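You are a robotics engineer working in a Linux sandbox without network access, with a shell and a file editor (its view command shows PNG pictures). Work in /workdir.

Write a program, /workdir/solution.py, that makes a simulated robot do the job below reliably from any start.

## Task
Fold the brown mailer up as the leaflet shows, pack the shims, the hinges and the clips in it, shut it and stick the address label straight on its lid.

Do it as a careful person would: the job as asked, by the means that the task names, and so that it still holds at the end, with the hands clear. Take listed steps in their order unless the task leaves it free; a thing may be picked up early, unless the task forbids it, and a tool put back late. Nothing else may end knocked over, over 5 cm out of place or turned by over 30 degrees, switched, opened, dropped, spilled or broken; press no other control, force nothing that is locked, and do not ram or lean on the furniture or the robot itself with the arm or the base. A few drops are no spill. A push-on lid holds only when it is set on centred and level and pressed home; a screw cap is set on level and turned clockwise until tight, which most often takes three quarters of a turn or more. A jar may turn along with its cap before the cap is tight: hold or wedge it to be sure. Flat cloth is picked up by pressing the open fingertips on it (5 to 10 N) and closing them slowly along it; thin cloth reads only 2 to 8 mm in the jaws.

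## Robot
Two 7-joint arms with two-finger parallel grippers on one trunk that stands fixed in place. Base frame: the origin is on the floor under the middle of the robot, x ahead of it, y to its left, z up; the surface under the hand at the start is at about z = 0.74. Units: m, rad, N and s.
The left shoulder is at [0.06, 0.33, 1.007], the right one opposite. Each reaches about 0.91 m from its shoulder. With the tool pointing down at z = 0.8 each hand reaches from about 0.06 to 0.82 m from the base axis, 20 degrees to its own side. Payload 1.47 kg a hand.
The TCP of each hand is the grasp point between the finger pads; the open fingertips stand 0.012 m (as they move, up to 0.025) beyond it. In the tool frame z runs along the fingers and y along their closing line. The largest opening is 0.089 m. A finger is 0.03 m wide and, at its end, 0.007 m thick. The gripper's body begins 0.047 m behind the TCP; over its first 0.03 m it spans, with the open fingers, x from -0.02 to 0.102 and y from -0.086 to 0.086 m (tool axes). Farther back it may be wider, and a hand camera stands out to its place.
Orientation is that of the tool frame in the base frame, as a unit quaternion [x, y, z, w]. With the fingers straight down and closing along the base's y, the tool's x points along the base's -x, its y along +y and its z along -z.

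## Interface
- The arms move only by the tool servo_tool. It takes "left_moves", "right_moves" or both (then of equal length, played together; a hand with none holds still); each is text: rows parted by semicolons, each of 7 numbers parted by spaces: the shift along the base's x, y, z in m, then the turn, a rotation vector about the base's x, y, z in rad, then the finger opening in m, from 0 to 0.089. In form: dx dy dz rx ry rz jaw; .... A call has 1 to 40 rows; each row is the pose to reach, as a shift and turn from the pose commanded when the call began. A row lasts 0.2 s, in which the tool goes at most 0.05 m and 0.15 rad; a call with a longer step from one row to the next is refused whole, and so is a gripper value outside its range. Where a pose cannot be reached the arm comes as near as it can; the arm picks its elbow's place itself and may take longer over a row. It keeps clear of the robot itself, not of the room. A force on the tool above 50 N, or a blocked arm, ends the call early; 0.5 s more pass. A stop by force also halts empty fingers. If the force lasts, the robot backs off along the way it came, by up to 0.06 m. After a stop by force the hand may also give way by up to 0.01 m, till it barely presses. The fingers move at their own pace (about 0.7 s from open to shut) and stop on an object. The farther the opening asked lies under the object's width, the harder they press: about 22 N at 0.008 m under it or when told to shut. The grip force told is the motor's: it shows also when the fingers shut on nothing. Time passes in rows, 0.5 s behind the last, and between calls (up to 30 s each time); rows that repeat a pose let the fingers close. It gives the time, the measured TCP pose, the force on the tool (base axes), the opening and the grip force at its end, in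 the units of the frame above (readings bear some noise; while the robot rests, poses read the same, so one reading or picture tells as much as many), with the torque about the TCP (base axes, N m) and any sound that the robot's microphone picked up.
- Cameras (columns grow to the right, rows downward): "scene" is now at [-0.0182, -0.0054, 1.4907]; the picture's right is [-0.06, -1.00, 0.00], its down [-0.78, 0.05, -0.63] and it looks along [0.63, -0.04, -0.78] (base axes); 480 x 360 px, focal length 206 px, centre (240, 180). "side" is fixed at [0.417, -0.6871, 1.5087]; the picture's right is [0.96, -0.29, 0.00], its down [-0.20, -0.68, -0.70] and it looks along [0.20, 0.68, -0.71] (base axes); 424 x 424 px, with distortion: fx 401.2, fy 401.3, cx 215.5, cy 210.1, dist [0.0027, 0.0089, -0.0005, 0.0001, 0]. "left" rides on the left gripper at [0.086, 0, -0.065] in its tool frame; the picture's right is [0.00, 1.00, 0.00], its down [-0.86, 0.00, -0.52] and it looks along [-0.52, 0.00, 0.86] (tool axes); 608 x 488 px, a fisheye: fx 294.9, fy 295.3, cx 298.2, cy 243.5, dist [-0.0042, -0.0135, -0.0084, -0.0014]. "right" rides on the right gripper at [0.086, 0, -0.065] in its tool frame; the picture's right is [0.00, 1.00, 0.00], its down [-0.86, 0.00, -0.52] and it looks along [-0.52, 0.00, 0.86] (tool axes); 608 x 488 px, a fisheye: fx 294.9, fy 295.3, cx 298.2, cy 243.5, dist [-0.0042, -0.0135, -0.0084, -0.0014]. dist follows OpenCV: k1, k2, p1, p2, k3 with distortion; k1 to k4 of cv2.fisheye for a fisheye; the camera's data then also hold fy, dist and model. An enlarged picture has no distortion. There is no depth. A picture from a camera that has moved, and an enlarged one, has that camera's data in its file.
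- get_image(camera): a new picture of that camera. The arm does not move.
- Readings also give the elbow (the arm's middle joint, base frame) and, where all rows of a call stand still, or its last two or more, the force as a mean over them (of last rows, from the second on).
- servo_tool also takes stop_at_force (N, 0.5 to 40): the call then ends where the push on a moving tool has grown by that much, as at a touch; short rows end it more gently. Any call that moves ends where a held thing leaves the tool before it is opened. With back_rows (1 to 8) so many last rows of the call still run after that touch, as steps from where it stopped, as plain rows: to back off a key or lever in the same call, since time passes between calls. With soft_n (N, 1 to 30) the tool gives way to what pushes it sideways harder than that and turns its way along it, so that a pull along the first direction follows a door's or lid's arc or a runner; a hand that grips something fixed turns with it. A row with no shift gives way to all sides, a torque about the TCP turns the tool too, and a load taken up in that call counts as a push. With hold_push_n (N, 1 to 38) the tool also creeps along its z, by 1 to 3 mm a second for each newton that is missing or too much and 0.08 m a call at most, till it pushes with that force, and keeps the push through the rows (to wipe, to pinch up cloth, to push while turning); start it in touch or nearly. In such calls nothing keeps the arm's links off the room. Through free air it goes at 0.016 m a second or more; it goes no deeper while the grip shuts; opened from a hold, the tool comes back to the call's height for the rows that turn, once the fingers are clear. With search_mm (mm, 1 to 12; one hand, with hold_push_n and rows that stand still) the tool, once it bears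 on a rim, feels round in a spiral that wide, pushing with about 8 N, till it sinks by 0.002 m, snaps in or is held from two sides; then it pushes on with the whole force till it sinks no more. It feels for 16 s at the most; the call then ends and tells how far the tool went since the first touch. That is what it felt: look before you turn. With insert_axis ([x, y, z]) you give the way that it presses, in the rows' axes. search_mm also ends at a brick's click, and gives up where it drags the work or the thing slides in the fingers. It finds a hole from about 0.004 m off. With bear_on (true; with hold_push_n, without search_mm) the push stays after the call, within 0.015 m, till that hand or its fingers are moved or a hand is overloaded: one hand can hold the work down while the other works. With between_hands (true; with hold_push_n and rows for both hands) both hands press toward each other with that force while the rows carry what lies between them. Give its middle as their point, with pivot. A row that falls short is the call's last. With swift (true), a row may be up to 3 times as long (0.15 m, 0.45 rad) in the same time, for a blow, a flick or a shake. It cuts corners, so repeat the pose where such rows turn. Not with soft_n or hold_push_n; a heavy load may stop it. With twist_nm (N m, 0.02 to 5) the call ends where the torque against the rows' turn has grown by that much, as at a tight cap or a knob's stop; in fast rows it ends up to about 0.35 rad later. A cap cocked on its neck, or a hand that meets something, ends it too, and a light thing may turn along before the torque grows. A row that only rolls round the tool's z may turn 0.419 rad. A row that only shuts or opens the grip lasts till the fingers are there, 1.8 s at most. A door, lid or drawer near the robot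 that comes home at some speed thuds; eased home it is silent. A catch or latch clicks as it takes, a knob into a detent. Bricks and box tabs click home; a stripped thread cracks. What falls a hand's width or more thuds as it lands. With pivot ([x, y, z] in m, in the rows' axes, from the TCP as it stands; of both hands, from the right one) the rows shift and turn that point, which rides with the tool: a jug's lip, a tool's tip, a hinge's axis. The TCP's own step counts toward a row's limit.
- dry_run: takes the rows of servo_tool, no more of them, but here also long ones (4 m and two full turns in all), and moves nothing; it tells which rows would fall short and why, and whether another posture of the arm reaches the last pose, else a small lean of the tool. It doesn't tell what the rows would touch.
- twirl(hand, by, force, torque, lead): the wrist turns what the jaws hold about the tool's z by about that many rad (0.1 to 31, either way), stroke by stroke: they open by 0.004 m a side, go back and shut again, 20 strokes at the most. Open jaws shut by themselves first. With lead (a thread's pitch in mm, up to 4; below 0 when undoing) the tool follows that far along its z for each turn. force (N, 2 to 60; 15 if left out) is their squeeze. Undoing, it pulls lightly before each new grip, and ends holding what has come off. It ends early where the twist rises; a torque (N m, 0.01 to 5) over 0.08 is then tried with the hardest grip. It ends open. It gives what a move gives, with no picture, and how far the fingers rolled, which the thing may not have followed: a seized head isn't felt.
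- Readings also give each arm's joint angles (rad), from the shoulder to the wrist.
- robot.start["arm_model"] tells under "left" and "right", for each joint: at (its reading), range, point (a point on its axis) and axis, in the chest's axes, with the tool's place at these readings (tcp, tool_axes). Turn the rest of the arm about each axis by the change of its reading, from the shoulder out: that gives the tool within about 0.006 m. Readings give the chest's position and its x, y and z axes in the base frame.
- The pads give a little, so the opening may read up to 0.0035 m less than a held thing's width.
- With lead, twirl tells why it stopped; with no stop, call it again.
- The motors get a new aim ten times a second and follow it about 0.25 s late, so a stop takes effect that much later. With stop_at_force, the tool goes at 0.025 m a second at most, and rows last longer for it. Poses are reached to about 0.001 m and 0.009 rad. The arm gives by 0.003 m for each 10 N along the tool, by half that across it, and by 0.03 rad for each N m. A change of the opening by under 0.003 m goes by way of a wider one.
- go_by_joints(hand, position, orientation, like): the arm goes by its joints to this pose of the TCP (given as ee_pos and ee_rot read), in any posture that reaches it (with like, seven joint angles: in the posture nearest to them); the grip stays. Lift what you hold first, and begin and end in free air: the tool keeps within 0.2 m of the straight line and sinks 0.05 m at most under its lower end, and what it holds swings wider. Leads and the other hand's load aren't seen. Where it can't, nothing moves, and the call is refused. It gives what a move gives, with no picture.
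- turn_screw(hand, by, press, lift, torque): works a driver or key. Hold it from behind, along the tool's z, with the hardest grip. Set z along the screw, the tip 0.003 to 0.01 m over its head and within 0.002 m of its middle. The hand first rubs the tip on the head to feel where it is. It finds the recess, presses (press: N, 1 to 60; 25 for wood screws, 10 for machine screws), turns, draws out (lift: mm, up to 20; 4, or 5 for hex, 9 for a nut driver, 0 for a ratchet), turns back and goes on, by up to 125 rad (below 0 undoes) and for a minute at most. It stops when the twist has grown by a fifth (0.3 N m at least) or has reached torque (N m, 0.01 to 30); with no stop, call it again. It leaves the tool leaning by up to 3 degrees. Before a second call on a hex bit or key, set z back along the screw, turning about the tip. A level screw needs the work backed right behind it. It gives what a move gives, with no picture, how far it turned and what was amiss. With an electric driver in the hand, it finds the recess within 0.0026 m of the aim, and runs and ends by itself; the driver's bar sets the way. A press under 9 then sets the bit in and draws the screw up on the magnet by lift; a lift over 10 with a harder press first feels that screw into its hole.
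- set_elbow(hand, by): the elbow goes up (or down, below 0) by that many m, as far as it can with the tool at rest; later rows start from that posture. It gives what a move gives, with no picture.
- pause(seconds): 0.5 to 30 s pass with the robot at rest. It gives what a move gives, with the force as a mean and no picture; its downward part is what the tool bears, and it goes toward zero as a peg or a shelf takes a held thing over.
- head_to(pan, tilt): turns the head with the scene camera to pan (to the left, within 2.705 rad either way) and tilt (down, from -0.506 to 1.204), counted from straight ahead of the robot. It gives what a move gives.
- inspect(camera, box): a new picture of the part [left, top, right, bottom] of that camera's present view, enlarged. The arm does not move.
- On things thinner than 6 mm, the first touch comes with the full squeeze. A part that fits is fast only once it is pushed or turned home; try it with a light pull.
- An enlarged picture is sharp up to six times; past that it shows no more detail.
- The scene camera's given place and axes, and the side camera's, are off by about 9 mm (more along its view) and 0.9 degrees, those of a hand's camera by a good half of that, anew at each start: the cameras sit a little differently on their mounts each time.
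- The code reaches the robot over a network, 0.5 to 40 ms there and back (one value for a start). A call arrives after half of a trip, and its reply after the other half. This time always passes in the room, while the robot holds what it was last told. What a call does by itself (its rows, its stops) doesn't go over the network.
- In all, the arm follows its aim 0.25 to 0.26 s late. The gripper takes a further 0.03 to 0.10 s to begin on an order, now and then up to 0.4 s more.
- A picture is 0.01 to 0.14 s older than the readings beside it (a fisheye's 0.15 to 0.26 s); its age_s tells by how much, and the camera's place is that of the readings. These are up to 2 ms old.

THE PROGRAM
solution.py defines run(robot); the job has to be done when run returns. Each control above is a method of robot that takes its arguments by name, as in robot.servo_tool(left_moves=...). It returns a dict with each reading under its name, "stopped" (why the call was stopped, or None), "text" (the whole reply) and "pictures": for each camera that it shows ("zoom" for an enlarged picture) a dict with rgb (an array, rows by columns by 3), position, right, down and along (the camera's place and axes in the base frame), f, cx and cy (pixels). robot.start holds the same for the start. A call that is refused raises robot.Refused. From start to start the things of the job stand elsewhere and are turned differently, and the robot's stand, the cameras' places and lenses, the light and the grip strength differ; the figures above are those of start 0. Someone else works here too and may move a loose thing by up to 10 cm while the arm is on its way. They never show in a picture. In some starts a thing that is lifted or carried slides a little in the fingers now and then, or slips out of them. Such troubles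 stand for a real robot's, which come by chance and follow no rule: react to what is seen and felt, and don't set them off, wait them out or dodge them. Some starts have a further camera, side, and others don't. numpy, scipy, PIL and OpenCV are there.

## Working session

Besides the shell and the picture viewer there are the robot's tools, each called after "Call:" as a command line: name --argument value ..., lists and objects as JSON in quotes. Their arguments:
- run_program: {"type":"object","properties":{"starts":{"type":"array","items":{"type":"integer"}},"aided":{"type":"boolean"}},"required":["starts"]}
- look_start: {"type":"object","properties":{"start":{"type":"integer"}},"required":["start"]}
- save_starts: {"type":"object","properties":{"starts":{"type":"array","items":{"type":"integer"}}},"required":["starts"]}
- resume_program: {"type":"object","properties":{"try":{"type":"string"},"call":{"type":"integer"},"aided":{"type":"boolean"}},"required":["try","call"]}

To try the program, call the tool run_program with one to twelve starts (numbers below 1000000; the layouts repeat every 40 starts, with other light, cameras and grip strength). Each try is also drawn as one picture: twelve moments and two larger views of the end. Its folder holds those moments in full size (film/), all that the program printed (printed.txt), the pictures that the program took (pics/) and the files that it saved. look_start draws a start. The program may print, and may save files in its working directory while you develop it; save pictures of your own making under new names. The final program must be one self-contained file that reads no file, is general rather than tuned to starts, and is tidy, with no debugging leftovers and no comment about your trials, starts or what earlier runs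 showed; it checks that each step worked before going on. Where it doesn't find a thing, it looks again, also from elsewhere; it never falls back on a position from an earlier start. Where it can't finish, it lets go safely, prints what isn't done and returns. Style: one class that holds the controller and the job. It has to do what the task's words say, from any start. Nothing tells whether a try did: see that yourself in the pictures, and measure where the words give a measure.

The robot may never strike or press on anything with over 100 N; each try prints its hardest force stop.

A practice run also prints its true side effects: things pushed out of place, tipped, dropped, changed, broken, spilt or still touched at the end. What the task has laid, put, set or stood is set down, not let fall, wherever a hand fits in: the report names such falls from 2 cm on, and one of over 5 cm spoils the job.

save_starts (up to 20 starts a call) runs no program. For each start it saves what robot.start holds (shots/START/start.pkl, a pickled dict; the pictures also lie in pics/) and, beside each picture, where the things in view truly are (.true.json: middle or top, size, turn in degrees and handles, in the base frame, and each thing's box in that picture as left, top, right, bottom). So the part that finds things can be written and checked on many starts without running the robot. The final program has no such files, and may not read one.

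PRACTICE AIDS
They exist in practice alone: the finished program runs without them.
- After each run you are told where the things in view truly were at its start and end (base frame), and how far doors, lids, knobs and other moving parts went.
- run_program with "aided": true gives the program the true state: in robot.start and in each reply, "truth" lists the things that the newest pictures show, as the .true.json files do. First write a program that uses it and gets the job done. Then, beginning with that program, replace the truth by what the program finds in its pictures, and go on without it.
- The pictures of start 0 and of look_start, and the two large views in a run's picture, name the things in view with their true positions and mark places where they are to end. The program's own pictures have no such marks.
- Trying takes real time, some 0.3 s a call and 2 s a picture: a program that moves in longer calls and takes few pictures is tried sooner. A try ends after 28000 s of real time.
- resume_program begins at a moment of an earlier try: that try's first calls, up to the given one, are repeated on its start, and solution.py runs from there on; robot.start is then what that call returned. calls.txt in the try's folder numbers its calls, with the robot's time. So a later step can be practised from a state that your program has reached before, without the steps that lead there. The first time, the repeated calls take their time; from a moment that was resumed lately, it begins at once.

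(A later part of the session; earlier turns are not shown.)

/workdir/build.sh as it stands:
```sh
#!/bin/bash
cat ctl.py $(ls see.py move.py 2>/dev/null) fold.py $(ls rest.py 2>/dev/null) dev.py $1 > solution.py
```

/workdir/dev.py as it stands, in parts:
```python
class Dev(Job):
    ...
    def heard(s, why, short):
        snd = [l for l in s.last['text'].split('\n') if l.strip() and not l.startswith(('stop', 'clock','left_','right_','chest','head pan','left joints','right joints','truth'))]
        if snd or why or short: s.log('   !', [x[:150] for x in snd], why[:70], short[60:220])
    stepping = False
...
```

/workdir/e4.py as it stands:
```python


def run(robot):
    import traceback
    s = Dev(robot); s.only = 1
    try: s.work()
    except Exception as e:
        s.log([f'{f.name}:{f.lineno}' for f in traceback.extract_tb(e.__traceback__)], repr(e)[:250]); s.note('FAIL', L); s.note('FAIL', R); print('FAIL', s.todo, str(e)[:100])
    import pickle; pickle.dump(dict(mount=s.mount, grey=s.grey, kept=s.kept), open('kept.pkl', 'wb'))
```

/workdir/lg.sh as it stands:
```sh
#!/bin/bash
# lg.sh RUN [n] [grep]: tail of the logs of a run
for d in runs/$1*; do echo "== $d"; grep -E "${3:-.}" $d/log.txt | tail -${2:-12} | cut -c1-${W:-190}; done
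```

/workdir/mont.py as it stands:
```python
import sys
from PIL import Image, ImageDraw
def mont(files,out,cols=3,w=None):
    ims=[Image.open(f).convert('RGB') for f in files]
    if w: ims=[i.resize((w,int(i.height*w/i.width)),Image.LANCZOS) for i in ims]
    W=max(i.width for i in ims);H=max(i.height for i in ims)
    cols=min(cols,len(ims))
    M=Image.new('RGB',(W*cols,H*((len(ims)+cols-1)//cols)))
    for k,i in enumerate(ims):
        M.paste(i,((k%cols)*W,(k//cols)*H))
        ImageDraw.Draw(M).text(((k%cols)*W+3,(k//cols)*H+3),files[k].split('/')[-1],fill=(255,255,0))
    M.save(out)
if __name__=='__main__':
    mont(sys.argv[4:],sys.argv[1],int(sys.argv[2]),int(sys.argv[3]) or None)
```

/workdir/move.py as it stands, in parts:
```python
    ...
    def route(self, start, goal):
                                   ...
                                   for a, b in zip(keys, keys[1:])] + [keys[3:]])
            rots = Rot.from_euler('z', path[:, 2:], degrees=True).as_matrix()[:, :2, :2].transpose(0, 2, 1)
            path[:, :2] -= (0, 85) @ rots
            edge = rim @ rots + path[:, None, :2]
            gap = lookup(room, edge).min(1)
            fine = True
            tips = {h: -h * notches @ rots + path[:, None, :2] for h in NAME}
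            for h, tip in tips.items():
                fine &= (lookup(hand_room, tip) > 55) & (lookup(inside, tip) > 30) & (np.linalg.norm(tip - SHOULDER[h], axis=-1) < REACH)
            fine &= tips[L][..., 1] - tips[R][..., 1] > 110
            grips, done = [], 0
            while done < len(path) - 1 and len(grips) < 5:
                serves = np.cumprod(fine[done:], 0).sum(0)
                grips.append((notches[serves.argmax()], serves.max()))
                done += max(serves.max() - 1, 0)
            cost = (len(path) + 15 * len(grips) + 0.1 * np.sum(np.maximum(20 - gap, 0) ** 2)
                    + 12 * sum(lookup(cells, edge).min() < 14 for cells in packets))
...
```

View /workdir/tmp/m.png

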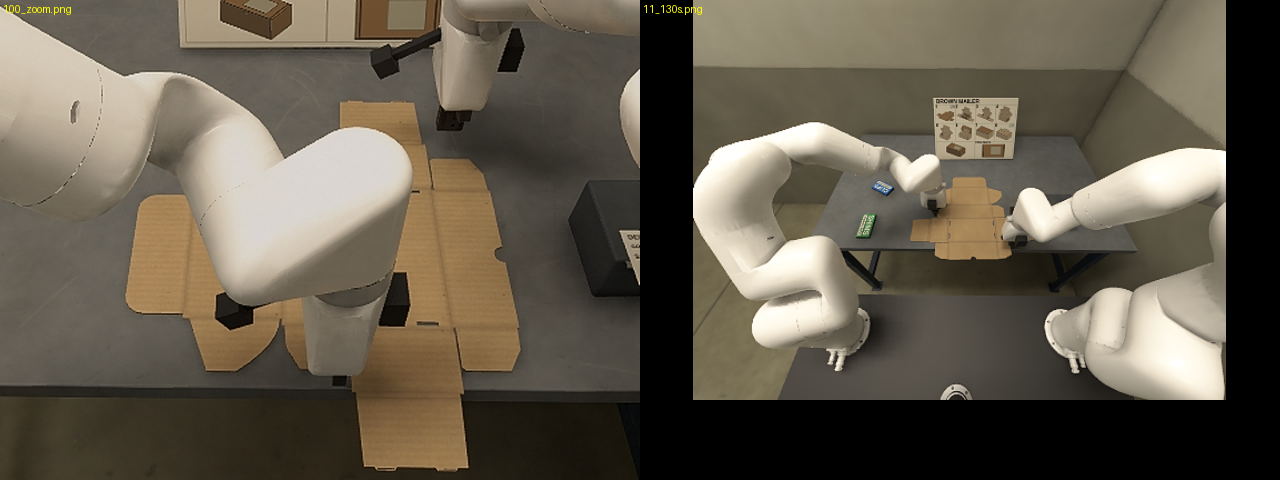

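```bash
cd /workdir && sed -i 's/(lookup(inside, tip) > 30)/(lookup(inside, tip) > 10)/; s/-0\.8/0.2/g' move.py && grep -n "0\.2" move.py && ./build.sh e4.py
```

```text
70:        self.go({h: [at(h, 0.2, 6), at(h, 0.2)] for h in NAME}, speed=2.5)
76:                rows[h].append((*self.tool(h, [at(h, 0.2)[k] for k in KEYS]), 0))
```

Call:
run_program --starts '[0,31,37,16,12]' --aided true

```text
start 0: the program ran to its end; ended at 321 s after 212 calls; force stops 0; side effects: parcel is still touched; parcel right front ear is still touched; parcel left front ear is still touched; parcel right back ear is still touched; parcel left back ear is still touched; parcel right side is still touched; picture: runs/076_start0/film.png
truly, at the start (base frame, m): brown mailer middle [0.518, -0.03, 0.741], turned -86.0 degrees; shims middle [0.638, 0.327, 0.748], turned 102.0 degrees; brown mailer inside top [0.522, -0.029, 0.743], turned -86.0 degrees; hinges middle [0.754, 0.154, 0.748], turned -61.0 degrees; clips middle [0.505, 0.257, 0.748], turned -161.0 degrees; address label middle [0.646, -0.402, 0.815], turned -117.0 degrees; brown mailer left inner wall middle [0.501, 0.182, 0.741], turned to 0.0 degrees (shut 90.0, open 0.0); brown mailer left wall top middle [0.504, 0.144, 0.741], turned to 0.0 degrees (shut 90.0, open 0.0); brown mailer left outer wall middle [0.507, 0.104, 0.741], turned to -0.0 degrees (shut 90.0, open 0.0); brown mailer left front ear middle [0.419, 0.083, 0.741], turned to -0.0 degrees (shut 90.0, open 0.0); brown mailer right front ear middle [0.437, -0.156, 0.741], turned to -0.0 degrees (shut 90.0, open 0.0); brown mailer left back ear middle [0.598, 0.096, 0.741], turned to 0.0 degrees (shut 90.0, open 0.0); brown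 mailer right outer wall middle [0.528, -0.164, 0.741], turned to -0.0 degrees (shut 90.0, open 0.0); brown mailer right wall top middle [0.531, -0.203, 0.741], turned to 0.0 degrees (shut 90.0, open 0.0); brown mailer front wall middle [0.427, -0.037, 0.741], turned to 0.0 degrees (shut 90.0, open 0.0); brown mailer right inner wall middle [0.534, -0.242, 0.741], turned to 0.0 degrees (shut 90.0, open 0.0)
truly, at the end (base frame, m): brown mailer middle [0.497, 0.0, 0.741], turned -89.0 degrees; shims middle [0.588, 0.402, 0.748], turned 135.0 degrees; brown mailer inside top [0.501, 0.0, 0.743], turned -89.0 degrees; hinges middle [0.749, 0.279, 0.748], turned 0.0 degrees; clips middle [0.454, 0.375, 0.748], turned -180.0 degrees; address label middle [0.646, -0.402, 0.815], turned -117.0 degrees; brown mailer right front ear middle [0.469, -0.097, 0.775], turned to 87.0 degrees (shut 90.0, open 0.0); brown mailer left front ear middle [0.467, 0.094, 0.775], turned to 89.9 degrees (shut 90.0, open 0.0); brown mailer left back ear middle [0.526, 0.095, 0.775], turned to 89.8 degrees (shut 90.0, open 0.0); brown mailer right back ear middle [0.528, -0.096, 0.775], turned to 87.3 degrees (shut 90.0, open 0.0); brown mailer right outer wall middle [0.499, -0.135, 0.741], turned to 0.0 degrees (shut 90.0, open 0.0); brown mailer left outer wall middle [0.496, 0.134, 0.742], turned to 0.1 degrees (shut 90.0, open 0.0); brown mailer right wall top middle [0.499, -0.174, 0.742], turned to 15.2 degrees (shut 90.0, open 0.0); brown mailer left wall top middle [0.496, 0.173, 0.742], turned to -0.4 degrees (shut 90.0, open 0.0); brown mailer front wall middle [0.443, -0.001, 0.777], turned to 92.5 degrees (shut 90.0, open 0.0); brown mailer back wall middle [0.552, 0.0, 0.778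], turned to 91.7 degrees (shut 90.0, open 0.0)
truly, parts that move: brown mailer left inner wall turns from 90 (shut) to 0 (open) degrees: 0 at the start, 0 to 0.5 on the way, 0.3 at the end; brown mailer left wall top turns from 90 (shut) to 0 (open) degrees: 0 at the start, -0.5 to 0 on the way, -0.4 at the end; brown mailer left outer wall turns from 90 (shut) to 0 (open) degrees: -0 at the start, -0 to 2.3 on the way, 0.1 at the end; brown mailer left front ear turns from 90 (shut) to 0 (open) degrees: -0 at the start, -10.3 to 166.5 on the way, 89.9 at the end; brown mailer right front ear turns from 90 (shut) to 0 (open) degrees: -0 at the start, -25.5 to 170.9 on the way, 87 at the end; brown mailer left back ear turns from 90 (shut) to 0 (open) degrees: 0 at the start, -13.4 to 158.1 on the way, 89.8 at the end; brown mailer right outer wall turns from 90 (shut) to 0 (open) degrees: -0 at the start, -0.3 to 2.4 on the way, 0 at the end; brown mailer right wall top turns from 90 (shut) to 0 (open) degrees: 0 at the start, -0.7 to 41.8 on the way, 15.2 at the end
FAIL ['fold', 'pack', 'shut', 'label'] the tabs do not click home

start 31: the program ran to its end; ended at 191 s after 140 calls; force stops 0; side effects: none; picture: runs/076_start31/film.png
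truly, at the start (base frame, m): brown mailer middle [0.504, 0.055, 0.741], turned -89.0 degrees; shims middle [0.717, 0.381, 0.748], turned 3.0 degrees; brown mailer inside top [0.508, 0.055, 0.743], turned -89.0 degrees; hinges middle [0.722, 0.263, 0.748], turned -23.0 degrees; clips middle [0.521, 0.446, 0.748], turned -92.0 degrees; address label middle [0.675, -0.265, 0.815], turned -98.0 degrees; brown mailer right front ear middle [0.415, -0.066, 0.741], turned to -0.0 degrees (shut 90.0, open 0.0); brown mailer right outer wall middle [0.506, -0.079, 0.741], turned to -0.0 degrees (shut 90.0, open 0.0); brown mailer right wall top middle [0.506, -0.119, 0.741], turned to 0.0 degrees (shut 90.0, open 0.0); brown mailer right inner wall middle [0.507, -0.157, 0.741], turned to 0.0 degrees (shut 90.0, open 0.0); brown mailer right back ear middle [0.596, -0.063, 0.741], turned to 0.0 degrees (shut 90.0, open 0.0); brown mailer front wall middle [0.413, 0.054, 0.741], turned to -0.0 degrees (shut 90.0, open 0.0); brown mailer left front ear middle [0.412, 0.174, 0.741], turned to -0.0 degrees (shut 90.0, open 0.0); brown mailer back wall middle [0.596, 0.056, 0.741], turned to -0.0 degrees (shut 90.0, open 0.0); brown mailer left inner wall middle [0.501, 0.268, 0.741], turned to 0.0 degrees (shut 90.0, open 0.0); brown mailer left wall top middle [0.502, 0.229, 0.741], turned to 0.0 degrees (shut 90.0, open 0.0)
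truly, at the end (base frame, m): brown mailer middle [0.509, 0.084, 0.756], turned -80.0 degrees; shims middle [0.728, 0.408, 0.748], turned 0.0 degrees; brown mailer inside top [0.513, 0.085, 0.756], turned -80.0 degrees; hinges middle [0.721, 0.496, 0.748], turned 0.0 degrees; clips middle [0.521, 0.472, 0.748], turned 0.0 degrees; address label middle [0.675, -0.265, 0.815], turned -98.0 degrees; brown mailer right back ear middle [0.616, -0.019, 0.742], turned to 0.1 degrees (shut 90.0, open 0.0); brown mailer left front ear middle [0.409, 0.188, 0.791], turned to 0.0 degrees (shut 90.0, open 0.0); brown mailer right lid wing middle [0.705, 0.002, 0.742], turned to 0.1 degrees (shut 90.0, open 0.0); brown mailer right wall top middle [0.539, -0.087, 0.757], turned to 0.3 degrees (shut 90.0, open 0.0); brown mailer right outer wall middle [0.532, -0.048, 0.757], turned to 0.9 degrees (shut 90.0, open 0.0); brown mailer right inner wall middle [0.546, -0.125, 0.758], turned to 0.0 degrees (shut 90.0, open 0.0); brown mailer back wall middle [0.598, 0.099, 0.742], turned to 14.7 degrees (shut 90.0, open 0.0); brown mailer right front ear middle [0.449, -0.047, 0.791], turned to 0.2 degrees (shut 90.0, open 0.0); brown mailer lid middle [0.686, 0.114, 0.742], turned to 0.2 degrees (shut 90.0, open 0.0); brown mailer front wall middle [0.428, 0.07, 0.792], turned to 22.3 degrees (shut 90.0, open 0.0)
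truly, parts that move: brown mailer right front ear turns from 90 (shut) to 0 (open) degrees: -0 at the start, -0 to 0.2 on the way, 0.2 at the end; brown mailer right outer wall turns from 90 (shut) to 0 (open) degrees: -0 at the start, -0 to 2 on the way, 0.9 at the end; brown mailer right wall top turns from 90 (shut) to 0 (open) degrees: 0 at the start, 0 to 0.3 on the way, 0.3 at the end; brown mailer right inner wall turns from 90 (shut) to 0 (open) degrees: 0 at the start, 0 to 0 on the way, 0 at the end; brown mailer right back ear turns from 90 (shut) to 0 (open) degrees: 0 at the start, 0 to 0.1 on the way, 0.1 at the end; brown mailer front wall turns from 90 (shut) to 0 (open) degrees: -0 at the start, -0.1 to 51.7 on the way, 22.3 at the end; brown mailer left front ear turns from 90 (shut) to 0 (open) degrees: -0 at the start, -0 to -0 on the way, 0 at the end; brown mailer back wall turns from 90 (shut) to 0 (open) degrees: -0 at the start, -0 to 50.1 on the way, 14.7 at the end
FAIL ['fold', 'pack', 'shut', 'label'] the arm does not get where it should

start 37: the program ran to its end; ended at 388 s after 243 calls; force stops 0; side effects: parcel left front ear is still touched; parcel left back ear is still touched; parcel right side is still touched; parcel right roll is still touched; parcel right inner is still touched; picture: runs/076_start37/film.png
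truly, at the start (base frame, m): brown mailer middle [0.639, -0.15, 0.741], turned 111.0 degrees; shims middle [0.577, 0.176, 0.748], turned 180.0 degrees; brown mailer inside top [0.635, -0.151, 0.743], turned 111.0 degrees; hinges middle [0.831, 0.102, 0.748], turned 123.0 degrees; clips middle [0.7, 0.248, 0.748], turned -95.0 degrees; address label middle [0.505, -0.478, 0.815], turned -93.0 degrees; brown mailer lid middle [0.469, -0.214, 0.741], turned to -0.0 degrees (shut 90.0, open 0.0); brown mailer tuck flap middle [0.388, -0.244, 0.741], turned to -0.0 degrees (shut 90.0, open 0.0); brown mailer right lid wing middle [0.43, -0.107, 0.741], turned to 0.0 degrees (shut 90.0, open 0.0); brown mailer back wall middle [0.553, -0.182, 0.741], turned to -0.0 degrees (shut 90.0, open 0.0); brown mailer left lid wing middle [0.51, -0.32, 0.741], turned to 0.0 degrees (shut 90.0, open 0.0); brown mailer right back ear middle [0.513, -0.069, 0.741], turned to 0.0 degrees (shut 90.0, open 0.0); brown mailer left back ear middle [0.597, -0.293, 0.741], turned to 0.0 degrees (shut 90.0, open 0.0); brown mailer right outer wall middle [0.592, -0.024, 0.741], turned to -0.0 degrees (shut 90.0, open 0.0); brown mailer right wall top middle [0.578, 0.013, 0.741], turned to 0.0 degrees (shut 90.0, open 0.0); brown mailer left outer wall middle [0.686, -0.276, 0.741], turned to -0.0 degrees (shut 90.0, open 0.0)
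truly, at the end (base frame, m): brown mailer middle [0.487, -0.009, 0.741], turned -90.0 degrees; shims middle [0.632, 0.362, 0.748], turned 135.0 degrees; brown mailer inside top [0.491, -0.009, 0.743], turned -90.0 degrees; hinges middle [0.744, 0.399, 0.748], turned 123.0 degrees; clips middle [0.751, 0.281, 0.748], turned 0.0 degrees; address label middle [0.505, -0.478, 0.815], turned -93.0 degrees; brown mailer right inner wall middle [0.487, -0.093, 0.78], turned to 82.0 degrees (shut 90.0, open 0.0); brown mailer right outer wall middle [0.487, -0.108, 0.778], turned to 89.1 degrees (shut 90.0, open 0.0); brown mailer right back ear middle [0.519, -0.104, 0.777], turned to 89.4 degrees (shut 90.0, open 0.0); brown mailer left front ear middle [0.457, 0.086, 0.776], turned to 88.9 degrees (shut 90.0, open 0.0); brown mailer left back ear middle [0.519, 0.086, 0.777], turned to 88.8 degrees (shut 90.0, open 0.0); brown mailer right front ear middle [0.457, -0.104, 0.776], turned to 89.5 degrees (shut 90.0, open 0.0); brown mailer right wall top middle [0.487, -0.105, 0.814], turned to 85.0 degrees (shut 90.0, open 0.0); brown mailer left outer wall middle [0.487, 0.125, 0.742], turned to 0.4 degrees (shut 90.0, open 0.0); brown mailer left wall top middle [0.487, 0.165, 0.742], turned to -0.3 degrees (shut 90.0, open 0.0); brown mailer back wall middle [0.544, -0.009, 0.778], turned to 88.6 degrees (shut 90.0, open 0.0)
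truly, parts that move: brown mailer lid turns from 90 (shut) to 0 (open) degrees: -0 at the start, -0.2 to 1.3 on the way, 0.9 at the end; brown mailer tuck flap turns from 90 (shut) to 0 (open) degrees: -0 at the start, -0 to 0.6 on the way, 0.6 at the end; brown mailer right lid wing turns from 90 (shut) to 0 (open) degrees: 0 at the start, 0 to 6.2 on the way, 1.4 at the end; brown mailer back wall turns from 90 (shut) to 0 (open) degrees: -0 at the start, -0 to 144.4 on the way, 88.6 at the end; brown mailer left lid wing turns from 90 (shut) to 0 (open) degrees: 0 at the start, -0.5 to 0.1 on the way, -0.4 at the end; brown mailer right back ear turns from 90 (shut) to 0 (open) degrees: 0 at the start, -12 to 166.5 on the way, 89.4 at the end; brown mailer left back ear turns from 90 (shut) to 0 (open) degrees: 0 at the start, -11.9 to 167.5 on the way, 88.8 at the end; brown mailer right outer wall turns from 90 (shut) to 0 (open) degrees: -0 at the start, -0 to 90.3 on the way, 89.1 at the end
FAIL ['fold', 'pack', 'shut', 'label'] the tabs do not click home

start 16: the program ran to its end; ended at 413 s after 251 calls; force stops 0; side effects: parcel left front ear is still touched; parcel left dust is still touched; parcel left back ear is still touched; parcel right side is still touched; parcel right inner is still touched; picture: runs/076_start16/film.png
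truly, at the start (base frame, m): brown mailer middle [0.54, -0.094, 0.741], turned 85.0 degrees; shims middle [0.422, 0.166, 0.748], turned 140.0 degrees; brown mailer inside top [0.536, -0.093, 0.743], turned 85.0 degrees; hinges middle [0.727, 0.239, 0.748], turned -55.0 degrees; clips middle [0.635, 0.365, 0.748], turned 61.0 degrees; address label middle [0.445, -0.421, 0.815], turned -89.0 degrees; brown mailer left back ear middle [0.441, -0.206, 0.741], turned to 0.0 degrees (shut 90.0, open 0.0); brown mailer back wall middle [0.449, -0.087, 0.741], turned to -0.0 degrees (shut 90.0, open 0.0); brown mailer right back ear middle [0.46, 0.033, 0.741], turned to 0.0 degrees (shut 90.0, open 0.0); brown mailer right inner wall middle [0.557, 0.118, 0.741], turned to 0.0 degrees (shut 90.0, open 0.0); brown mailer right lid wing middle [0.369, 0.034, 0.741], turned to 0.0 degrees (shut 90.0, open 0.0); brown mailer right wall top middle [0.554, 0.08, 0.741], turned to 0.0 degrees (shut 90.0, open 0.0); brown mailer left lid wing middle [0.351, -0.193, 0.741], turned to 0.0 degrees (shut 90.0, open 0.0); brown mailer lid middle [0.359, -0.079, 0.741], turned to -0.0 degrees (shut 90.0, open 0.0); brown mailer left outer wall middle [0.53, -0.228, 0.741], turned to -0.0 degrees (shut 90.0, open 0.0); brown mailer right outer wall middle [0.551, 0.04, 0.741], turned to -0.0 degrees (shut 90.0, open 0.0)
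truly, at the end (base frame, m): brown mailer middle [0.54, -0.049, 0.741], turned -96.0 degrees; shims middle [0.417, 0.378, 0.748], turned -180.0 degrees; brown mailer inside top [0.544, -0.05, 0.743], turned -96.0 degrees; hinges middle [0.748, 0.28, 0.748], turned 0.0 degrees; clips middle [0.635, 0.365, 0.748], turned 61.0 degrees; address label middle [0.445, -0.421, 0.815], turned -89.0 degrees; brown mailer right inner wall middle [0.532, -0.133, 0.784], turned to 115.6 degrees (shut 90.0, open 0.0); brown mailer right outer wall middle [0.53, -0.147, 0.778], turned to 89.7 degrees (shut 90.0, open 0.0); brown mailer right wall top middle [0.53, -0.145, 0.816], turned to 49.6 degrees (shut 90.0, open 0.0); brown mailer left front ear middle [0.51, 0.058, 0.781], turned to 70.7 degrees (shut 90.0, open 0.0); brown mailer right front ear middle [0.491, -0.14, 0.781], turned to 89.4 degrees (shut 90.0, open 0.0); brown mailer right back ear middle [0.578, -0.149, 0.783], turned to 89.5 degrees (shut 90.0, open 0.0); brown mailer left back ear middle [0.599, 0.047, 0.783], turned to 74.5 degrees (shut 90.0, open 0.0); brown mailer left outer wall middle [0.554, 0.085, 0.742], turned to 0.0 degrees (shut 90.0, open 0.0); brown mailer left wall top middle [0.558, 0.124, 0.742], turned to 0.3 degrees (shut 90.0, open 0.0); brown mailer left lid wing middle [0.609, 0.052, 0.855], turned to 40.5 degrees (shut 90.0, open 0.0)
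truly, parts that move: brown mailer left back ear turns from 90 (shut) to 0 (open) degrees: 0 at the start, -12.5 to 159.7 on the way, 74.5 at the end; brown mailer back wall turns from 90 (shut) to 0 (open) degrees: -0 at the start, -0 to 144.2 on the way, 64.2 at the end; brown mailer right back ear turns from 90 (shut) to 0 (open) degrees: 0 at the start, -12.5 to 165.8 on the way, 89.5 at the end; brown mailer right inner wall turns from 90 (shut) to 0 (open) degrees: 0 at the start, -0.4 to 116.2 on the way, 115.6 at the end; brown mailer right lid wing turns from 90 (shut) to 0 (open) degrees: 0 at the start, 0 to 17.7 on the way, 16 at the end; brown mailer right wall top turns from 90 (shut) to 0 (open) degrees: 0 at the start, -0.6 to 59.4 on the way, 49.6 at the end; brown mailer left lid wing turns from 90 (shut) to 0 (open) degrees: 0 at the start, 0 to 73.9 on the way, 40.5 at the end; brown mailer lid turns from 90 (shut) to 0 (open) degrees: -0 at the start, -0.2 to 56.2 on the way, 35.6 at the end
FAIL ['fold', 'pack', 'shut', 'label'] the tabs do not click home

start 12: the program ran to its end; ended at 373 s after 243 calls; force stops 0; side effects: parcel is still touched; parcel right front ear is still touched; parcel left front ear is still touched; parcel right back ear is still touched; parcel left back ear is still touched; parcel right side is still touched; picture: runs/076_start12/film.png
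truly, at the start (base frame, m): brown mailer middle [0.557, -0.055, 0.741], turned -177.0 degrees; shims middle [0.524, 0.346, 0.748], turned -174.0 degrees; brown mailer inside top [0.557, -0.059, 0.743], turned -177.0 degrees; hinges middle [0.6, 0.251, 0.748], turned 27.0 degrees; clips middle [0.443, 0.169, 0.748], turned -5.0 degrees; address label middle [0.374, -0.389, 0.815], turned -89.0 degrees; brown mailer right back ear middle [0.442, -0.152, 0.741], turned to 0.0 degrees (shut 90.0, open 0.0); brown mailer right lid wing middle [0.453, -0.242, 0.741], turned to 0.0 degrees (shut 90.0, open 0.0); brown mailer right outer wall middle [0.422, -0.062, 0.741], turned to -0.0 degrees (shut 90.0, open 0.0); brown mailer right wall top middle [0.383, -0.064, 0.741], turned to -0.0 degrees (shut 90.0, open 0.0); label feeder middle [0.422, -0.388, 0.777], turned -89.0 degrees; brown mailer right inner wall middle [0.344, -0.067, 0.741], turned to -0.0 degrees (shut 90.0, open 0.0); brown mailer back wall middle [0.561, -0.147, 0.741], turned to -0.0 degrees (shut 90.0, open 0.0); brown mailer lid middle [0.566, -0.236, 0.741], turned to -0.0 degrees (shut 90.0, open 0.0); brown mailer tuck flap middle [0.571, -0.323, 0.741], turned to -0.0 degrees (shut 90.0, open 0.0); brown mailer right front ear middle [0.432, 0.028, 0.741], turned to -0.0 degrees (shut 90.0, open 0.0)
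truly, at the end (base frame, m): brown mailer middle [0.486, 0.002, 0.741], turned -89.0 degrees; shims middle [0.523, 0.393, 0.748], turned 180.0 degrees; brown mailer inside top [0.49, 0.002, 0.743], turned -89.0 degrees; hinges middle [0.676, 0.324, 0.748], turned -45.0 degrees; clips middle [0.387, 0.383, 0.748], turned 0.0 degrees; address label middle [0.374, -0.389, 0.815], turned -89.0 degrees; brown mailer right front ear middle [0.458, -0.094, 0.775], turned to 87.2 degrees (shut 90.0, open 0.0); brown mailer left front ear middle [0.455, 0.097, 0.775], turned to 90.1 degrees (shut 90.0, open 0.0); brown mailer left back ear middle [0.516, 0.098, 0.776], turned to 90.0 degrees (shut 90.0, open 0.0); brown mailer right back ear middle [0.519, -0.093, 0.776], turned to 87.3 degrees (shut 90.0, open 0.0); brown mailer right outer wall middle [0.488, -0.132, 0.742], turned to 0.0 degrees (shut 90.0, open 0.0); brown mailer left outer wall middle [0.484, 0.137, 0.742], turned to 0.2 degrees (shut 90.0, open 0.0); brown mailer right wall top middle [0.489, -0.171, 0.743], turned to 16.4 degrees (shut 90.0, open 0.0); brown mailer left wall top middle [0.483, 0.176, 0.742], turned to -0.4 degrees (shut 90.0, open 0.0); brown mailer front wall middle [0.432, 0.001, 0.777], turned to 92.5 degrees (shut 90.0, open 0.0); brown mailer back wall middle [0.542, 0.003, 0.778], turned to 89.4 degrees (shut 90.0, open 0.0)
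truly, parts that move: brown mailer right back ear turns from 90 (shut) to 0 (open) degrees: 0 at the start, -13.3 to 159.1 on the way, 87.3 at the end; brown mailer right lid wing turns from 90 (shut) to 0 (open) degrees: 0 at the start, -0.2 to 3.1 on the way, 1.4 at the end; brown mailer right outer wall turns from 90 (shut) to 0 (open) degrees: -0 at the start, -0 to 4.5 on the way, 0 at the end; brown mailer right wall top turns from 90 (shut) to 0 (open) degrees: -0 at the start, -0.6 to 22.4 on the way, 16.4 at the end; brown mailer right inner wall turns from 90 (shut) to 0 (open) degrees: -0 at the start, -0.4 to 14.4 on the way, 14.4 at the end; brown mailer back wall turns from 90 (shut) to 0 (open) degrees: -0 at the start, -0 to 145 on the way, 89.4 at the end; brown mailer lid turns from 90 (shut) to 0 (open) degrees: -0 at the start, -0.4 to 1.1 on the way, 0.6 at the end; brown mailer tuck flap turns from 90 (shut) to 0 (open) degrees: -0 at the start, -0.3 to -0 on the way, -0.3 at the end
FAIL ['fold', 'pack', 'shut', 'label'] the tabs do not click home
```

```bash
cd /workdir; sed -i "s/if snd or why or short: s.log('   !', \[x\[:150\] for x in snd\]/if snd or why or short: s.log('   !', [x[:60] for x in snd]/" dev.py; grep -A70 "^swung" runs/076_start0/log.txt | cut -c1-150; W=330 ./lg.sh 076_start31 7
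```

```text
swung 0.00 t150 l -21.7 -4.6 163.8 -181 -25 14 F[-1, -4, 1] J[0.6, 0.4, -3.0] b(-1,27 y-0 t57) B=57 F=35
   see strips 0.48 [496, 0, -89] err -0.7 7.6 -0.0
press t167 r 202.2 -0.1 4.8 90 -10 0 F[-1, -1, 27] J[0.5, 0.5, 1.4] b(8,-1 y0 t0) B=18 F=19
ramp t171 l 54.4 250.1 17.3 -90 -50 0 F[0, 0, 0] J[-0.3, 0.9, -1.4] b(8,-1 y0 t0) B=17
hard t178 l 40.9 7.9 36.4 -90 -0 2 F[5, 3, 37] J[-0.8, 0.9, -0.5] b(8,-1 y0 t0) B=145 RBE=-13 LBE=-13 F=18
   see strips 0.73 [493, 0, -89] err -0.7 -0.2 0.4
ear t194 l 40.8 38.5 9.7 -90 -0 23 F[0, 0, -1] J[-1.6, 1.0, 0.1] b(-0,1 y-0 t0) LBE=158 B=55 RBE=-5 F=18
ear rest t196  b(-0,1 y-0 t0) RBE=-5 LBE=84
   see strips 0.73 [493, 0, -89] err -0.5 -0.0 0.6
hard t207 l -64.9 -7.7 35.0 -180 -0 1 F[5, -7, 30] J[-1.1, 1.2, -1.7] b(0,4 y-1 t0) RFE=-11 F=144 RBE=-5 B=55 LBE=84
hard t208 l -64.9 -6.0 32.8 -180 -1 2 F[4, -4, 32] J[-1.2, 1.2, -1.7] b(0,4 y-1 t0) RFE=-19 F=147 RBE=-5 B=55 LBE=84
hard t208 l -65.0 -4.9 31.0 -180 -1 2 F[1, -1, 33] J[-1.2, 1.2, -1.7] b(0,4 y-1 t0) RFE=-26 F=149 RBE=-5 B=55 LBE=84
   see strips 0.74 [497, 0, -89] err -0.4 -0.4 -0.0
ear t219 l 42.9 -29.0 11.9 -180 -18 -5 F[1, 0, 0] J[-1.3, 1.1, -1.9] b(-0,0 y0 t0) LFE=166 F=77 LBE=84 RFE=-10 RBE=-5 B=55
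ear rest t221  b(-0,0 y0 t0) RFE=-10 RBE=-5 LBE=84
   see strips 0.72 [496, 0, -89] err -0.6 -0.5 -0.2
   see strips 1.00 [496, 0, -89] err -0.8 -0.3 -0.2
press t235 l 204.2 -1.3 4.7 -90 -10 1 F[1, -1, 24] J[-1.2, 0.9, -0.6] b(-0,1 y0 t0) LBE=84 RFE=-10
ear t249 r 39.9 37.8 10.6 -90 0 23 F[0, -1, -1] J[-0.3, 0.1, -0.7] b(-0,1 y0 t0) RBE=158 B=56 F=76 RFE=-10 LBE=84
ear rest t252  b(-0,1 y0 t0) RBE=80 LBE=84 RFE=-10
   see strips 0.71 [496, 0, -89] err -1.2 -1.0 -0.3
stood t259 r 133.7 57.6 136.2 -90 -65 0 F[-1, 1, 0] J[1.3, 1.3, -2.4] b(-1,1 y0 t0) Rliwi=5 LBE=84 RBE=80
stood rest t261  b(-1,1 y0 t0) LBE=84 RBE=80
ear t268 r 43.2 -30.6 11.7 -180 -18 -5 F[-1, 1, 0] J[-0.3, 0.5, -2.5] b(-1,2 y0 t0) RFE=171 F=77 RBE=80 B=75 LBE=84
ear rest t270  b(-1,2 y0 t0) RBE=80 LBE=84
   see strips 0.71 [497, 0, -89] err -0.7 -1.0 -0.1
   see strips 1.00 [497, 0, -89] err -0.9 -0.5 0.0
pinch 3.3 t282 l 95.4 -1.0 14.5 -180 0 6 F[1, 0, 0] J[-1.4, 1.2, -1.8] b(0,-0 y-1 t0) F=76 B=75
bear t283 l 93.1 0.0 14.1 -180 -0 7 F[1, -3, 10] J[-1.4, 1.1, -1.8] b(1,2 y-0 t0) F=77 B=75
pinch 3.4 t286 l 95.5 -0.1 20.0 -180 -0 6 F[-1, 0, 3] J[-1.4, 1.2, -1.8] b(1,1 y-1 t0) F=77 B=74
bear t287 l 95.8 -0.1 19.8 -180 -0 7 F[-1, 0, 12] J[-1.4, 1.2, -1.8] b(0,-0 y-1 t0) F=78 B=75
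bear t288 l 96.0 -0.6 14.5 -180 -1 7 F[-2, 3, 12] J[-1.4, 1.2, -1.8] b(0,-0 y-1 t0) F=83 B=80
bear t288 l 97.3 -3.1 7.7 -180 -0 6 F[-2, 2, 8] J[-1.4, 1.1, -1.8] b(-2,-0 y-0 t0)
bear t289 l 97.3 -3.3 5.1 -180 -0 6 F[2, -2, 18] J[-1.4, 1.1, -1.8] b(-2,-0 y-0 t0)
bear t290 l 96.3 -2.3 4.3 -180 -0 6 F[6, -7, 21] J[-1.4, 1.1, -1.8] b(-1,-0 y-0 t0)
   see strips 0.96 [497, 0, -89] err -1.4 -0.2 -0.3
touch t301 r 250.1 -28.7 0.3 -85 0 -0 F[4, -1, 6] J[-0.6, 0.6, -0.9] b(-0,1 y0 t0)
yaw t303 r 249.3 -29.1 10.3 -90 1 -9 F[6, -1, 0] J[-0.5, 0.8, -1.1] b(-0,1 y0 t0) Rto=3
up t306 r 207.3 -28.7 84.2 -91 0 0 F[2, 0, 0] J[-0.3, 0.8, -1.1] b(-0,1 y0 t1) Rin=14 Rto=42
turned t309 r 58.4 -1.0 114.5 -180 -18 7 F[0, 0, 0] J[-0.3, 0.5, -2.6] b(-0,2 y0 t0) RBE=80
over t310 r 54.8 -0.3 85.1 -180 -18 7 F[-1, 0, 1] J[-0.4, 0.4, -2.5] b(-0,2 y0 t0) RBE=80
low t312 r 64.0 1.9 11.0 -180 0 7 F[0, 1, 0] J[-0.8, 0.6, -2.0] b(-0,2 y0 t0) Rto=15
squeezed w3.3 t313 r 94.4 -1.2 11.5 -180 0 7 F[0, 1, 0] J[-0.9, 0.6, -2.0] b(-0,1 y0 t1) Rto=15
palm w7.9 t316 r 97.0 -1.6 4.8 -180 0 7 F[1, -2, 6] J[-0.9, 0.6, -2.0] b(-0,1 y0 t0) Rto=15
palm w7.9 t317 r 97.0 -1.6 4.6 -180 -0 7 F[-1, -1, 15] J[-0.9, 0.6, -2.0] b(-0,1 y0 t0) Rto=15
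palm w8.4 t318 r 97.1 -1.6 4.5 -180 -0 7 F[-1, -2, 22] J[-0.9, 0.6, -2.0] b(-0,1 y0 t0) Rto=15
palm w8.4 t319 r 97.1 -1.6 4.4 -180 -0 8 F[1, -2, 28] J[-0.9, 0.6, -2.0] b(-0,1 y0 t0) Rto=15
palm w10.9 t321 r 98.2 -1.8 3.6 -180 -0 8 F[-1, -1, 34] J[-0.9, 0.6, -2.0] b(-0,1 y0 t0) Rto=15
rolled t321 r 97.5 -1.8 4.5 -180 0 7 F[2, -4, 14] J[-0.9, 0.6, -2.0] b(-0,1 y0 t0) Rto=15
['run:1195', 'work:1119', 'fold_sides:1082', 'roll_in:821'] RuntimeError('the tabs do not click home')
FAIL t321 l 94.8 -1.0 4.2 -180 -0 6 F[2, -1, 17] J[-1.4, 1.1, -1.8] b(-0,1 y0 t0) Rto=15
FAIL t321 r 97.5 -1.8 4.5 -180 0 7 F[2, -4, 14] J[-0.9, 0.6, -2.0] b(-0,1 y0 t0) Rto=15
== runs/076_start31
   ! ['left hand out of reach, approached as far as the arm can: row 1 (row 1: joint 2, 4 at its end (1 is at the shoulder); short by 0.007 m and 0.017 rad)']  w 1 (row 1: joint 2, 4 at its end (1 is at the shoulder); short by 0.007 m and 0.017 rad)
   ! ['left hand out of reach, approached as far as the arm can: row 1 (row 1: joint 2, 4 at its end (1 is at the shoulder); short by 0.007 m and 0.017 rad)']  w 1 (row 1: joint 2, 4 at its end (1 is at the shoulder); short by 0.007 m and 0.017 rad)
   ! ['left hand out of reach, approached as far as the arm can: row 1 (row 1: joint 2, 4 at its end (1 is at the shoulder); short by 0.006 m and 0.017 rad)']  w 1 (row 1: joint 2, 4 at its end (1 is at the shoulder); short by 0.006 m and 0.017 rad)
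   ! ['left hand out of reach, approached as far as the arm can: row 1 (row 1: joint 2, 4 at its end (1 is at the shoulder); short by 0.006 m and 0.017 rad)']  w 1 (row 1: joint 2, 4 at its end (1 is at the shoulder); short by 0.006 m and 0.017 rad)
['run:1195', 'work:1118', 'fold_walls:1056', 'track:583', 'go:1153', 'go:224', 'play:228', 'tries:126'] RuntimeError('the arm does not get where it should')
FAIL t191 l 141.8 -167.9 109.9 -181 -25 14 F[0, 0, 0] J[-1.5, 1.5, -2.0] b(1,1 y0 t15) B=15 F=22
FAIL t191 r 155.1 106.6 100.3 -0 -0 -0 F[0, 0, -1] J[0.0, 1.1, 0.3] b(1,1 y0 t15) B=15 F=22
```

```bash
cd /workdir && for s in 37 16; do echo == $s; grep -A40 -m1 "^pinch" runs/076_start$s/log.txt | grep -v "^FAIL" | cut -c1-150; done; echo == 12; grep -E "^(touch|yaw|up|turned)" runs/076_start12/log.txt | tail -4 | cut -c1-150
```

```text
== 37
pinch 3.5 t344 l 95.1 1.3 15.3 -180 -0 6 F[0, 0, 1] J[-1.3, 1.1, -1.8] b(1,-1 y1 t0) F=79 B=74
bear t345 l 94.8 1.3 15.2 -180 -0 6 F[1, 1, 9] J[-1.3, 1.1, -1.8] b(1,-1 y1 t0) F=79 B=74
bear t346 l 95.3 1.4 15.1 -180 -0 7 F[-1, 1, 10] J[-1.3, 1.1, -1.8] b(1,-1 y1 t0) F=79 B=74
bear t347 l 96.8 0.7 14.9 -180 -0 7 F[-1, 3, 10] J[-1.3, 1.1, -1.8] b(1,-1 y1 t0) F=80 B=74
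pinch 3.4 t350 l 96.0 1.0 18.5 -180 -0 6 F[0, 0, 1] J[-1.3, 1.1, -1.8] b(-0,-2 y1 t0) B=74 F=80
bear t351 l 95.0 0.9 18.8 -180 -0 6 F[1, 1, 10] J[-1.3, 1.1, -1.8] b(-0,-2 y1 t0) F=80 B=74
bear t352 l 95.5 0.6 14.3 -180 -0 7 F[0, 2, 13] J[-1.3, 1.1, -1.8] b(-0,-2 y1 t0) B=78
bear t353 l 96.4 -2.4 7.7 -180 -0 7 F[0, 3, 10] J[-1.4, 1.1, -1.8] b(-1,-5 y1 t0)
bear t354 l 96.2 -2.4 6.7 -180 -0 7 F[4, 0, 21] J[-1.4, 1.1, -1.8] b(-1,-5 y1 t0)
   see strips 0.96 [490, -5, -89] err 1.9 -0.4 -0.6
touch t363 r 250.8 -30.0 0.3 -86 0 -0 F[2, -1, 3] J[-0.6, 0.6, -1.0] b(-0,-2 y-0 t0)
yaw t366 r 249.8 -30.0 11.1 -91 0 -9 F[3, 0, 0] J[-0.5, 0.8, -1.1] b(-0,-2 y-0 t0)
up t368 r 210.0 -29.8 84.7 -91 -0 0 F[2, 0, 1] J[-0.2, 0.8, -1.2] b(-0,-2 y-0 t0) Rin=14 Rto=20
turned t371 r 60.7 -0.1 115.2 -180 -18 7 F[1, 1, 2] J[-0.1, 0.4, -2.7] b(-0,-2 y-0 t0) Rin=14 Rto=32
over t371 r 56.1 -0.2 83.1 -180 -18 7 F[2, 0, 2] J[-0.2, 0.4, -2.6] b(-0,-2 y-0 t0) Rto=68 Rin=15
low t373 r 67.1 4.4 16.2 -180 1 7 F[6, 0, 13] J[-0.8, 0.6, -2.1] b(-0,-2 y-0 t0) Rin=58
squeezed w46.5 t375 r 89.8 1.5 15.6 -180 0 7 F[-9, 2, 2] J[-0.8, 0.6, -2.0] b(4,-5 y-0 t0) Rin=80
palm w46.5 t383 r 89.9 1.6 14.4 -180 0 7 F[-2, 1, 21] J[-0.9, 0.6, -2.0] b(4,-5 y-0 t0) Rin=82
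palm w47.5 t384 r 89.0 0.9 10.2 -180 0 7 F[-2, 3, 21] J[-0.9, 0.6, -2.0] b(4,-5 y-0 t0) Rin=82
palm w47.7 t385 r 88.9 0.8 9.8 -180 0 7 F[-4, 3, 27] J[-0.9, 0.7, -2.0] b(4,-5 y-0 t0) Rin=82
palm w47.7 t386 r 89.2 0.8 9.1 -180 0 7 F[0, 2, 34] J[-0.9, 0.7, -2.0] b(4,-5 y-0 t0) Rin=82
palm w47.7 t387 r 89.2 0.6 8.9 -180 0 7 F[-1, 2, 40] J[-0.9, 0.7, -2.0] b(4,-5 y-0 t0) Rin=82
rolled t388 r 89.3 0.5 9.0 -180 0 7 F[1, -4, 11] J[-0.9, 0.7, -2.0] b(4,-5 y-0 t0) Rin=82
['run:1195', 'work:1119', 'fold_sides:1082', 'roll_in:821'] RuntimeError('the tabs do not click home')
== 16
pinch 4.9 t373 l 93.0 2.8 29.7 -180 0 9 F[3, -1, 19] J[-1.4, 1.3, -2.1] b(11,20 y10 t1) LFE=75 LBE=81 Lliwi=55 F=78 B=66 li=35
pinch 3.5 t378 l 94.7 4.3 30.1 -180 0 8 F[2, -2, 17] J[-1.4, 1.3, -2.1] b(12,11 y6 t1) LFE=76 LBE=79 Lliwi=52 F=74 B=63 li=36
bear t379 l 95.2 3.0 29.1 -180 -0 9 F[0, 6, 16] J[-1.4, 1.2, -2.1] b(11,10 y6 t1) LFE=75 LBE=79 Lliwi=52 F=74 B=63 li=36
bear t380 l 95.4 0.6 28.9 -180 -0 9 F[1, 6, 19] J[-1.4, 1.2, -2.1] b(11,8 y6 t1) LFE=75 LBE=79 Lliwi=51 F=74 B=64 li=36
bear t380 l 95.4 -0.4 28.5 -180 -0 10 F[0, 7, 19] J[-1.4, 1.2, -2.1] b(11,7 y6 t1) LFE=75 LBE=79 Lliwi=51 F=74 B=64 li=36
bear t381 l 95.4 -0.5 28.3 -180 -0 10 F[0, 6, 23] J[-1.4, 1.2, -2.1] b(11,7 y6 t1) LFE=75 LBE=79 Lliwi=51 F=74 B=64 li=36
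   see strips 0.96 [543, -46, -96] err 1.3 0.0 0.2
touch t392 r 251.7 -29.5 0.3 -85 0 0 F[3, 0, 4] J[-0.5, 0.6, -1.0] b(0,-1 y-0 t0) LFE=74 LBE=78 Lliwi=48 F=75
yaw t394 r 250.4 -29.9 11.0 -91 0 -9 F[4, -1, 0] J[-0.5, 0.9, -1.1] b(0,-1 y-0 t0) LFE=74 LBE=78 Lliwi=47 F=75
up t396 r 210.4 -29.5 84.0 -91 0 0 F[1, -1, 0] J[-0.3, 0.8, -1.1] b(0,-1 y-0 t0) LFE=74 LBE=78 Rin=14 Lliwi=46 Rto=27 F=75 B=64
turned t399 r 60.3 -1.0 116.0 -180 -18 7 F[1, 0, 0] J[-0.4, 0.5, -2.5] b(-1,-2 y-1 t0) LFE=74 Rin=11 Rto=28 LBE=78 Rliwi=16 Lliwi=46 RBE=97
over t400 r 53.6 -0.0 84.7 -180 -18 7 F[2, 1, 2] J[-0.5, 0.4, -2.4] b(-1,-2 y-1 t0) Rto=59 Rin=15 LFE=74 LBE=78 RBE=104 RFE=112 Rliwi=16
low t402 r 62.7 1.4 15.3 -180 -0 7 F[1, -1, 10] J[-0.8, 0.7, -2.0] b(-1,-2 y-1 t0) Rin=109 Rto=46 LFE=74 LBE=78 Lliwi=45
squeezed w26.1 t404 r 89.9 0.8 13.1 -180 -0 7 F[-6, 4, -1] J[-0.8, 0.6, -2.1] b(3,-4 y-0 t0) Rin=116 Rto=48 LFE=72 LBE=76 Lliwi=44
palm w23.9 t407 r 91.4 1.2 12.1 -180 0 7 F[1, 0, 15] J[-0.8, 0.6, -2.0] b(3,-4 y-0 t0) Rin=116 Rto=51 LFE=71 LBE=75 Lliwi=42
palm w23.1 t408 r 91.9 1.3 11.7 -180 -0 8 F[0, 0, 23] J[-0.8, 0.6, -2.0] b(3,-4 y-0 t0) Rin=115 Rto=52 LFE=71 LBE=75 Lliwi=42
palm w29.3 t409 r 88.9 1.2 12.1 -180 -2 8 F[-2, 0, 30] J[-0.8, 0.6, -2.1] b(3,-4 y-0 t0) Rin=113 Rto=50 LFE=71 LBE=75 Lliwi=41
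palm w28.7 t410 r 88.9 1.2 12.0 -180 -2 8 F[-3, 2, 35] J[-0.8, 0.6, -2.1] b(3,-4 y-0 t0) Rin=113 Rto=50 LFE=71 LBE=75 Lliwi=41
palm w28.7 t411 r 89.1 1.3 12.0 -180 -1 8 F[-2, 2, 41] J[-0.8, 0.6, -2.1] b(3,-4 y-0 t0) Rin=113 Rto=50 LFE=71 LBE=75 Lliwi=41
rolled t413 r 90.7 1.5 11.5 -179 0 7 F[3, -2, 7] J[-0.8, 0.7, -2.0] b(3,-4 y-0 t0) Rin=116 Rto=50 LFE=71 LBE=74 Lliwi=40
['run:1195', 'work:1119', 'fold_sides:1082', 'roll_in:821'] RuntimeError('the tabs do not click home')
== 12
touch t353 r 250.5 -29.0 0.3 -85 0 -0 F[4, -1, 4] J[-0.5, 0.6, -1.0] b(-0,-0 y0 t0)
yaw t355 r 249.7 -30.2 11.7 -91 0 -9 F[4, 0, 1] J[-0.5, 0.8, -1.1] b(-0,-0 y0 t0)
up t357 r 208.2 -28.6 86.6 -91 -0 0 F[2, -1, 0] J[-0.2, 0.8, -1.2] b(-0,-0 y0 t0) Rin=14 Rto=22
turned t360 r 61.3 -1.4 114.9 -180 -18 7 F[0, 0, 0] J[-0.0, 0.4, -2.8] b(-0,-0 y0 t0) RBE=81
```

```bash
cd /workdir && grep -B22 -m1 "^pinch" runs/076_start16/log.txt | grep -v "^   see" | cut -c1-170; python3 mont.py tmp/m.png 3 560 $(ls runs/076_start16/pics/*zoom.png | tail -2) $(ls runs/076_start16/film/* | tail -1) $(ls runs/076_start37/film/* | tail -1) $(ls runs/076_start31/film/* | tail -1) $(ls runs/076_start0/pics/*zoom.png | tail -13 | head -1); ls runs/076_start37 runs/076_start37/film; tail -2 runs/076_start37/calls.txt
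```

```text
press t274 r 203.1 -0.9 5.1 90 -10 0 F[0, -2, 26] J[0.5, 0.4, 1.5] b(1,0 y-0 t1) Rliwi=14
ear t282 l 40.9 38.3 10.8 -90 0 23 F[0, 0, 1] J[-1.6, 0.9, -0.2] b(1,0 y-0 t1) LBE=160 B=60 Lou=-3 Lliwi=58
ear rest t284  b(1,0 y-0 t0) Lliwi=57 LBE=80
hard t295 l -67.9 -6.4 34.7 -180 -1 1 F[8, -9, 31] J[-1.2, 1.3, -2.0] b(2,4 y-1 t0) RFE=-13 F=145 B=58 Rliwi=14 li=24 LBE=80
hard t296 l -67.9 -4.9 32.8 -180 -1 2 F[3, -4, 31] J[-1.2, 1.3, -2.0] b(2,4 y-1 t0) RFE=-21 F=147 B=58 Rliwi=14 li=24 LBE=80
hard t297 l -67.8 -4.0 31.0 -180 -1 2 F[2, -1, 30] J[-1.2, 1.3, -2.0] b(2,4 y-1 t0) RFE=-27 F=149 B=58 Rliwi=14 li=24 LBE=80
ear t309 l 45.3 -29.7 12.0 -180 -18 -5 F[1, 1, 1] J[-1.2, 1.2, -2.2] b(1,-0 y-0 t0) LFE=167 F=77 LBE=80 RFE=-11 B=58
ear rest t310  b(1,-0 y-0 t0) RFE=-11 LBE=80
press t324 l 205.0 1.4 4.9 -90 -10 0 F[1, 1, 24] J[-1.2, 1.1, -0.9] b(0,0 y-0 t0) LBE=80 Lliwi=57
ear t338 r 39.9 39.3 8.9 -90 0 23 F[0, -1, -1] J[0.1, 0.2, -0.8] b(1,-1 y-0 t0) RBE=166 B=70 F=77 Rliwi=14 li=24 RFE=-11
ear rest t341  b(0,0 y-0 t0) Rliwi=14 LBE=80
stood t347 r 130.3 60.3 136.0 -90 -66 0 F[0, 0, 1] J[1.6, 1.4, -2.5] b(0,0 y-0 t0) Rliwi=18 LBE=80 li=24 Lliwi=57
stood rest t350  b(0,0 y-0 t0) LBE=80 Rliwi=16 Lliwi=56
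ear t358 r 44.1 -30.2 9.4 -180 -18 -5 F[0, 1, 0] J[-0.2, 0.4, -2.4] b(1,2 y1 t0) RFE=171 F=78 B=75 LBE=80
ear rest t360  b(1,2 y1 t0) Rliwi=16 LBE=80
pinch 4.9 t373 l 93.0 2.8 29.7 -180 0 9 F[3, -1, 19] J[-1.4, 1.3, -2.1] b(11,20 y10 t1) LFE=75 LBE=81 Lliwi=55 F=78 B=66 li=35
runs/076_start37:
calls.txt
film
film.png
kept.pkl
log.txt
pics
printed.txt
solution.py

runs/076_start37/film:
00_0s.png
01_20s.png
02_43s.png
03_64s.png
04_84s.png
05_108s.png
06_140s.png
07_172s.png
08_205s.png
09_259s.png
10_329s.png
11_388s.png
242 386.8 s servo_tool
243 387.5 s servo_tool
```

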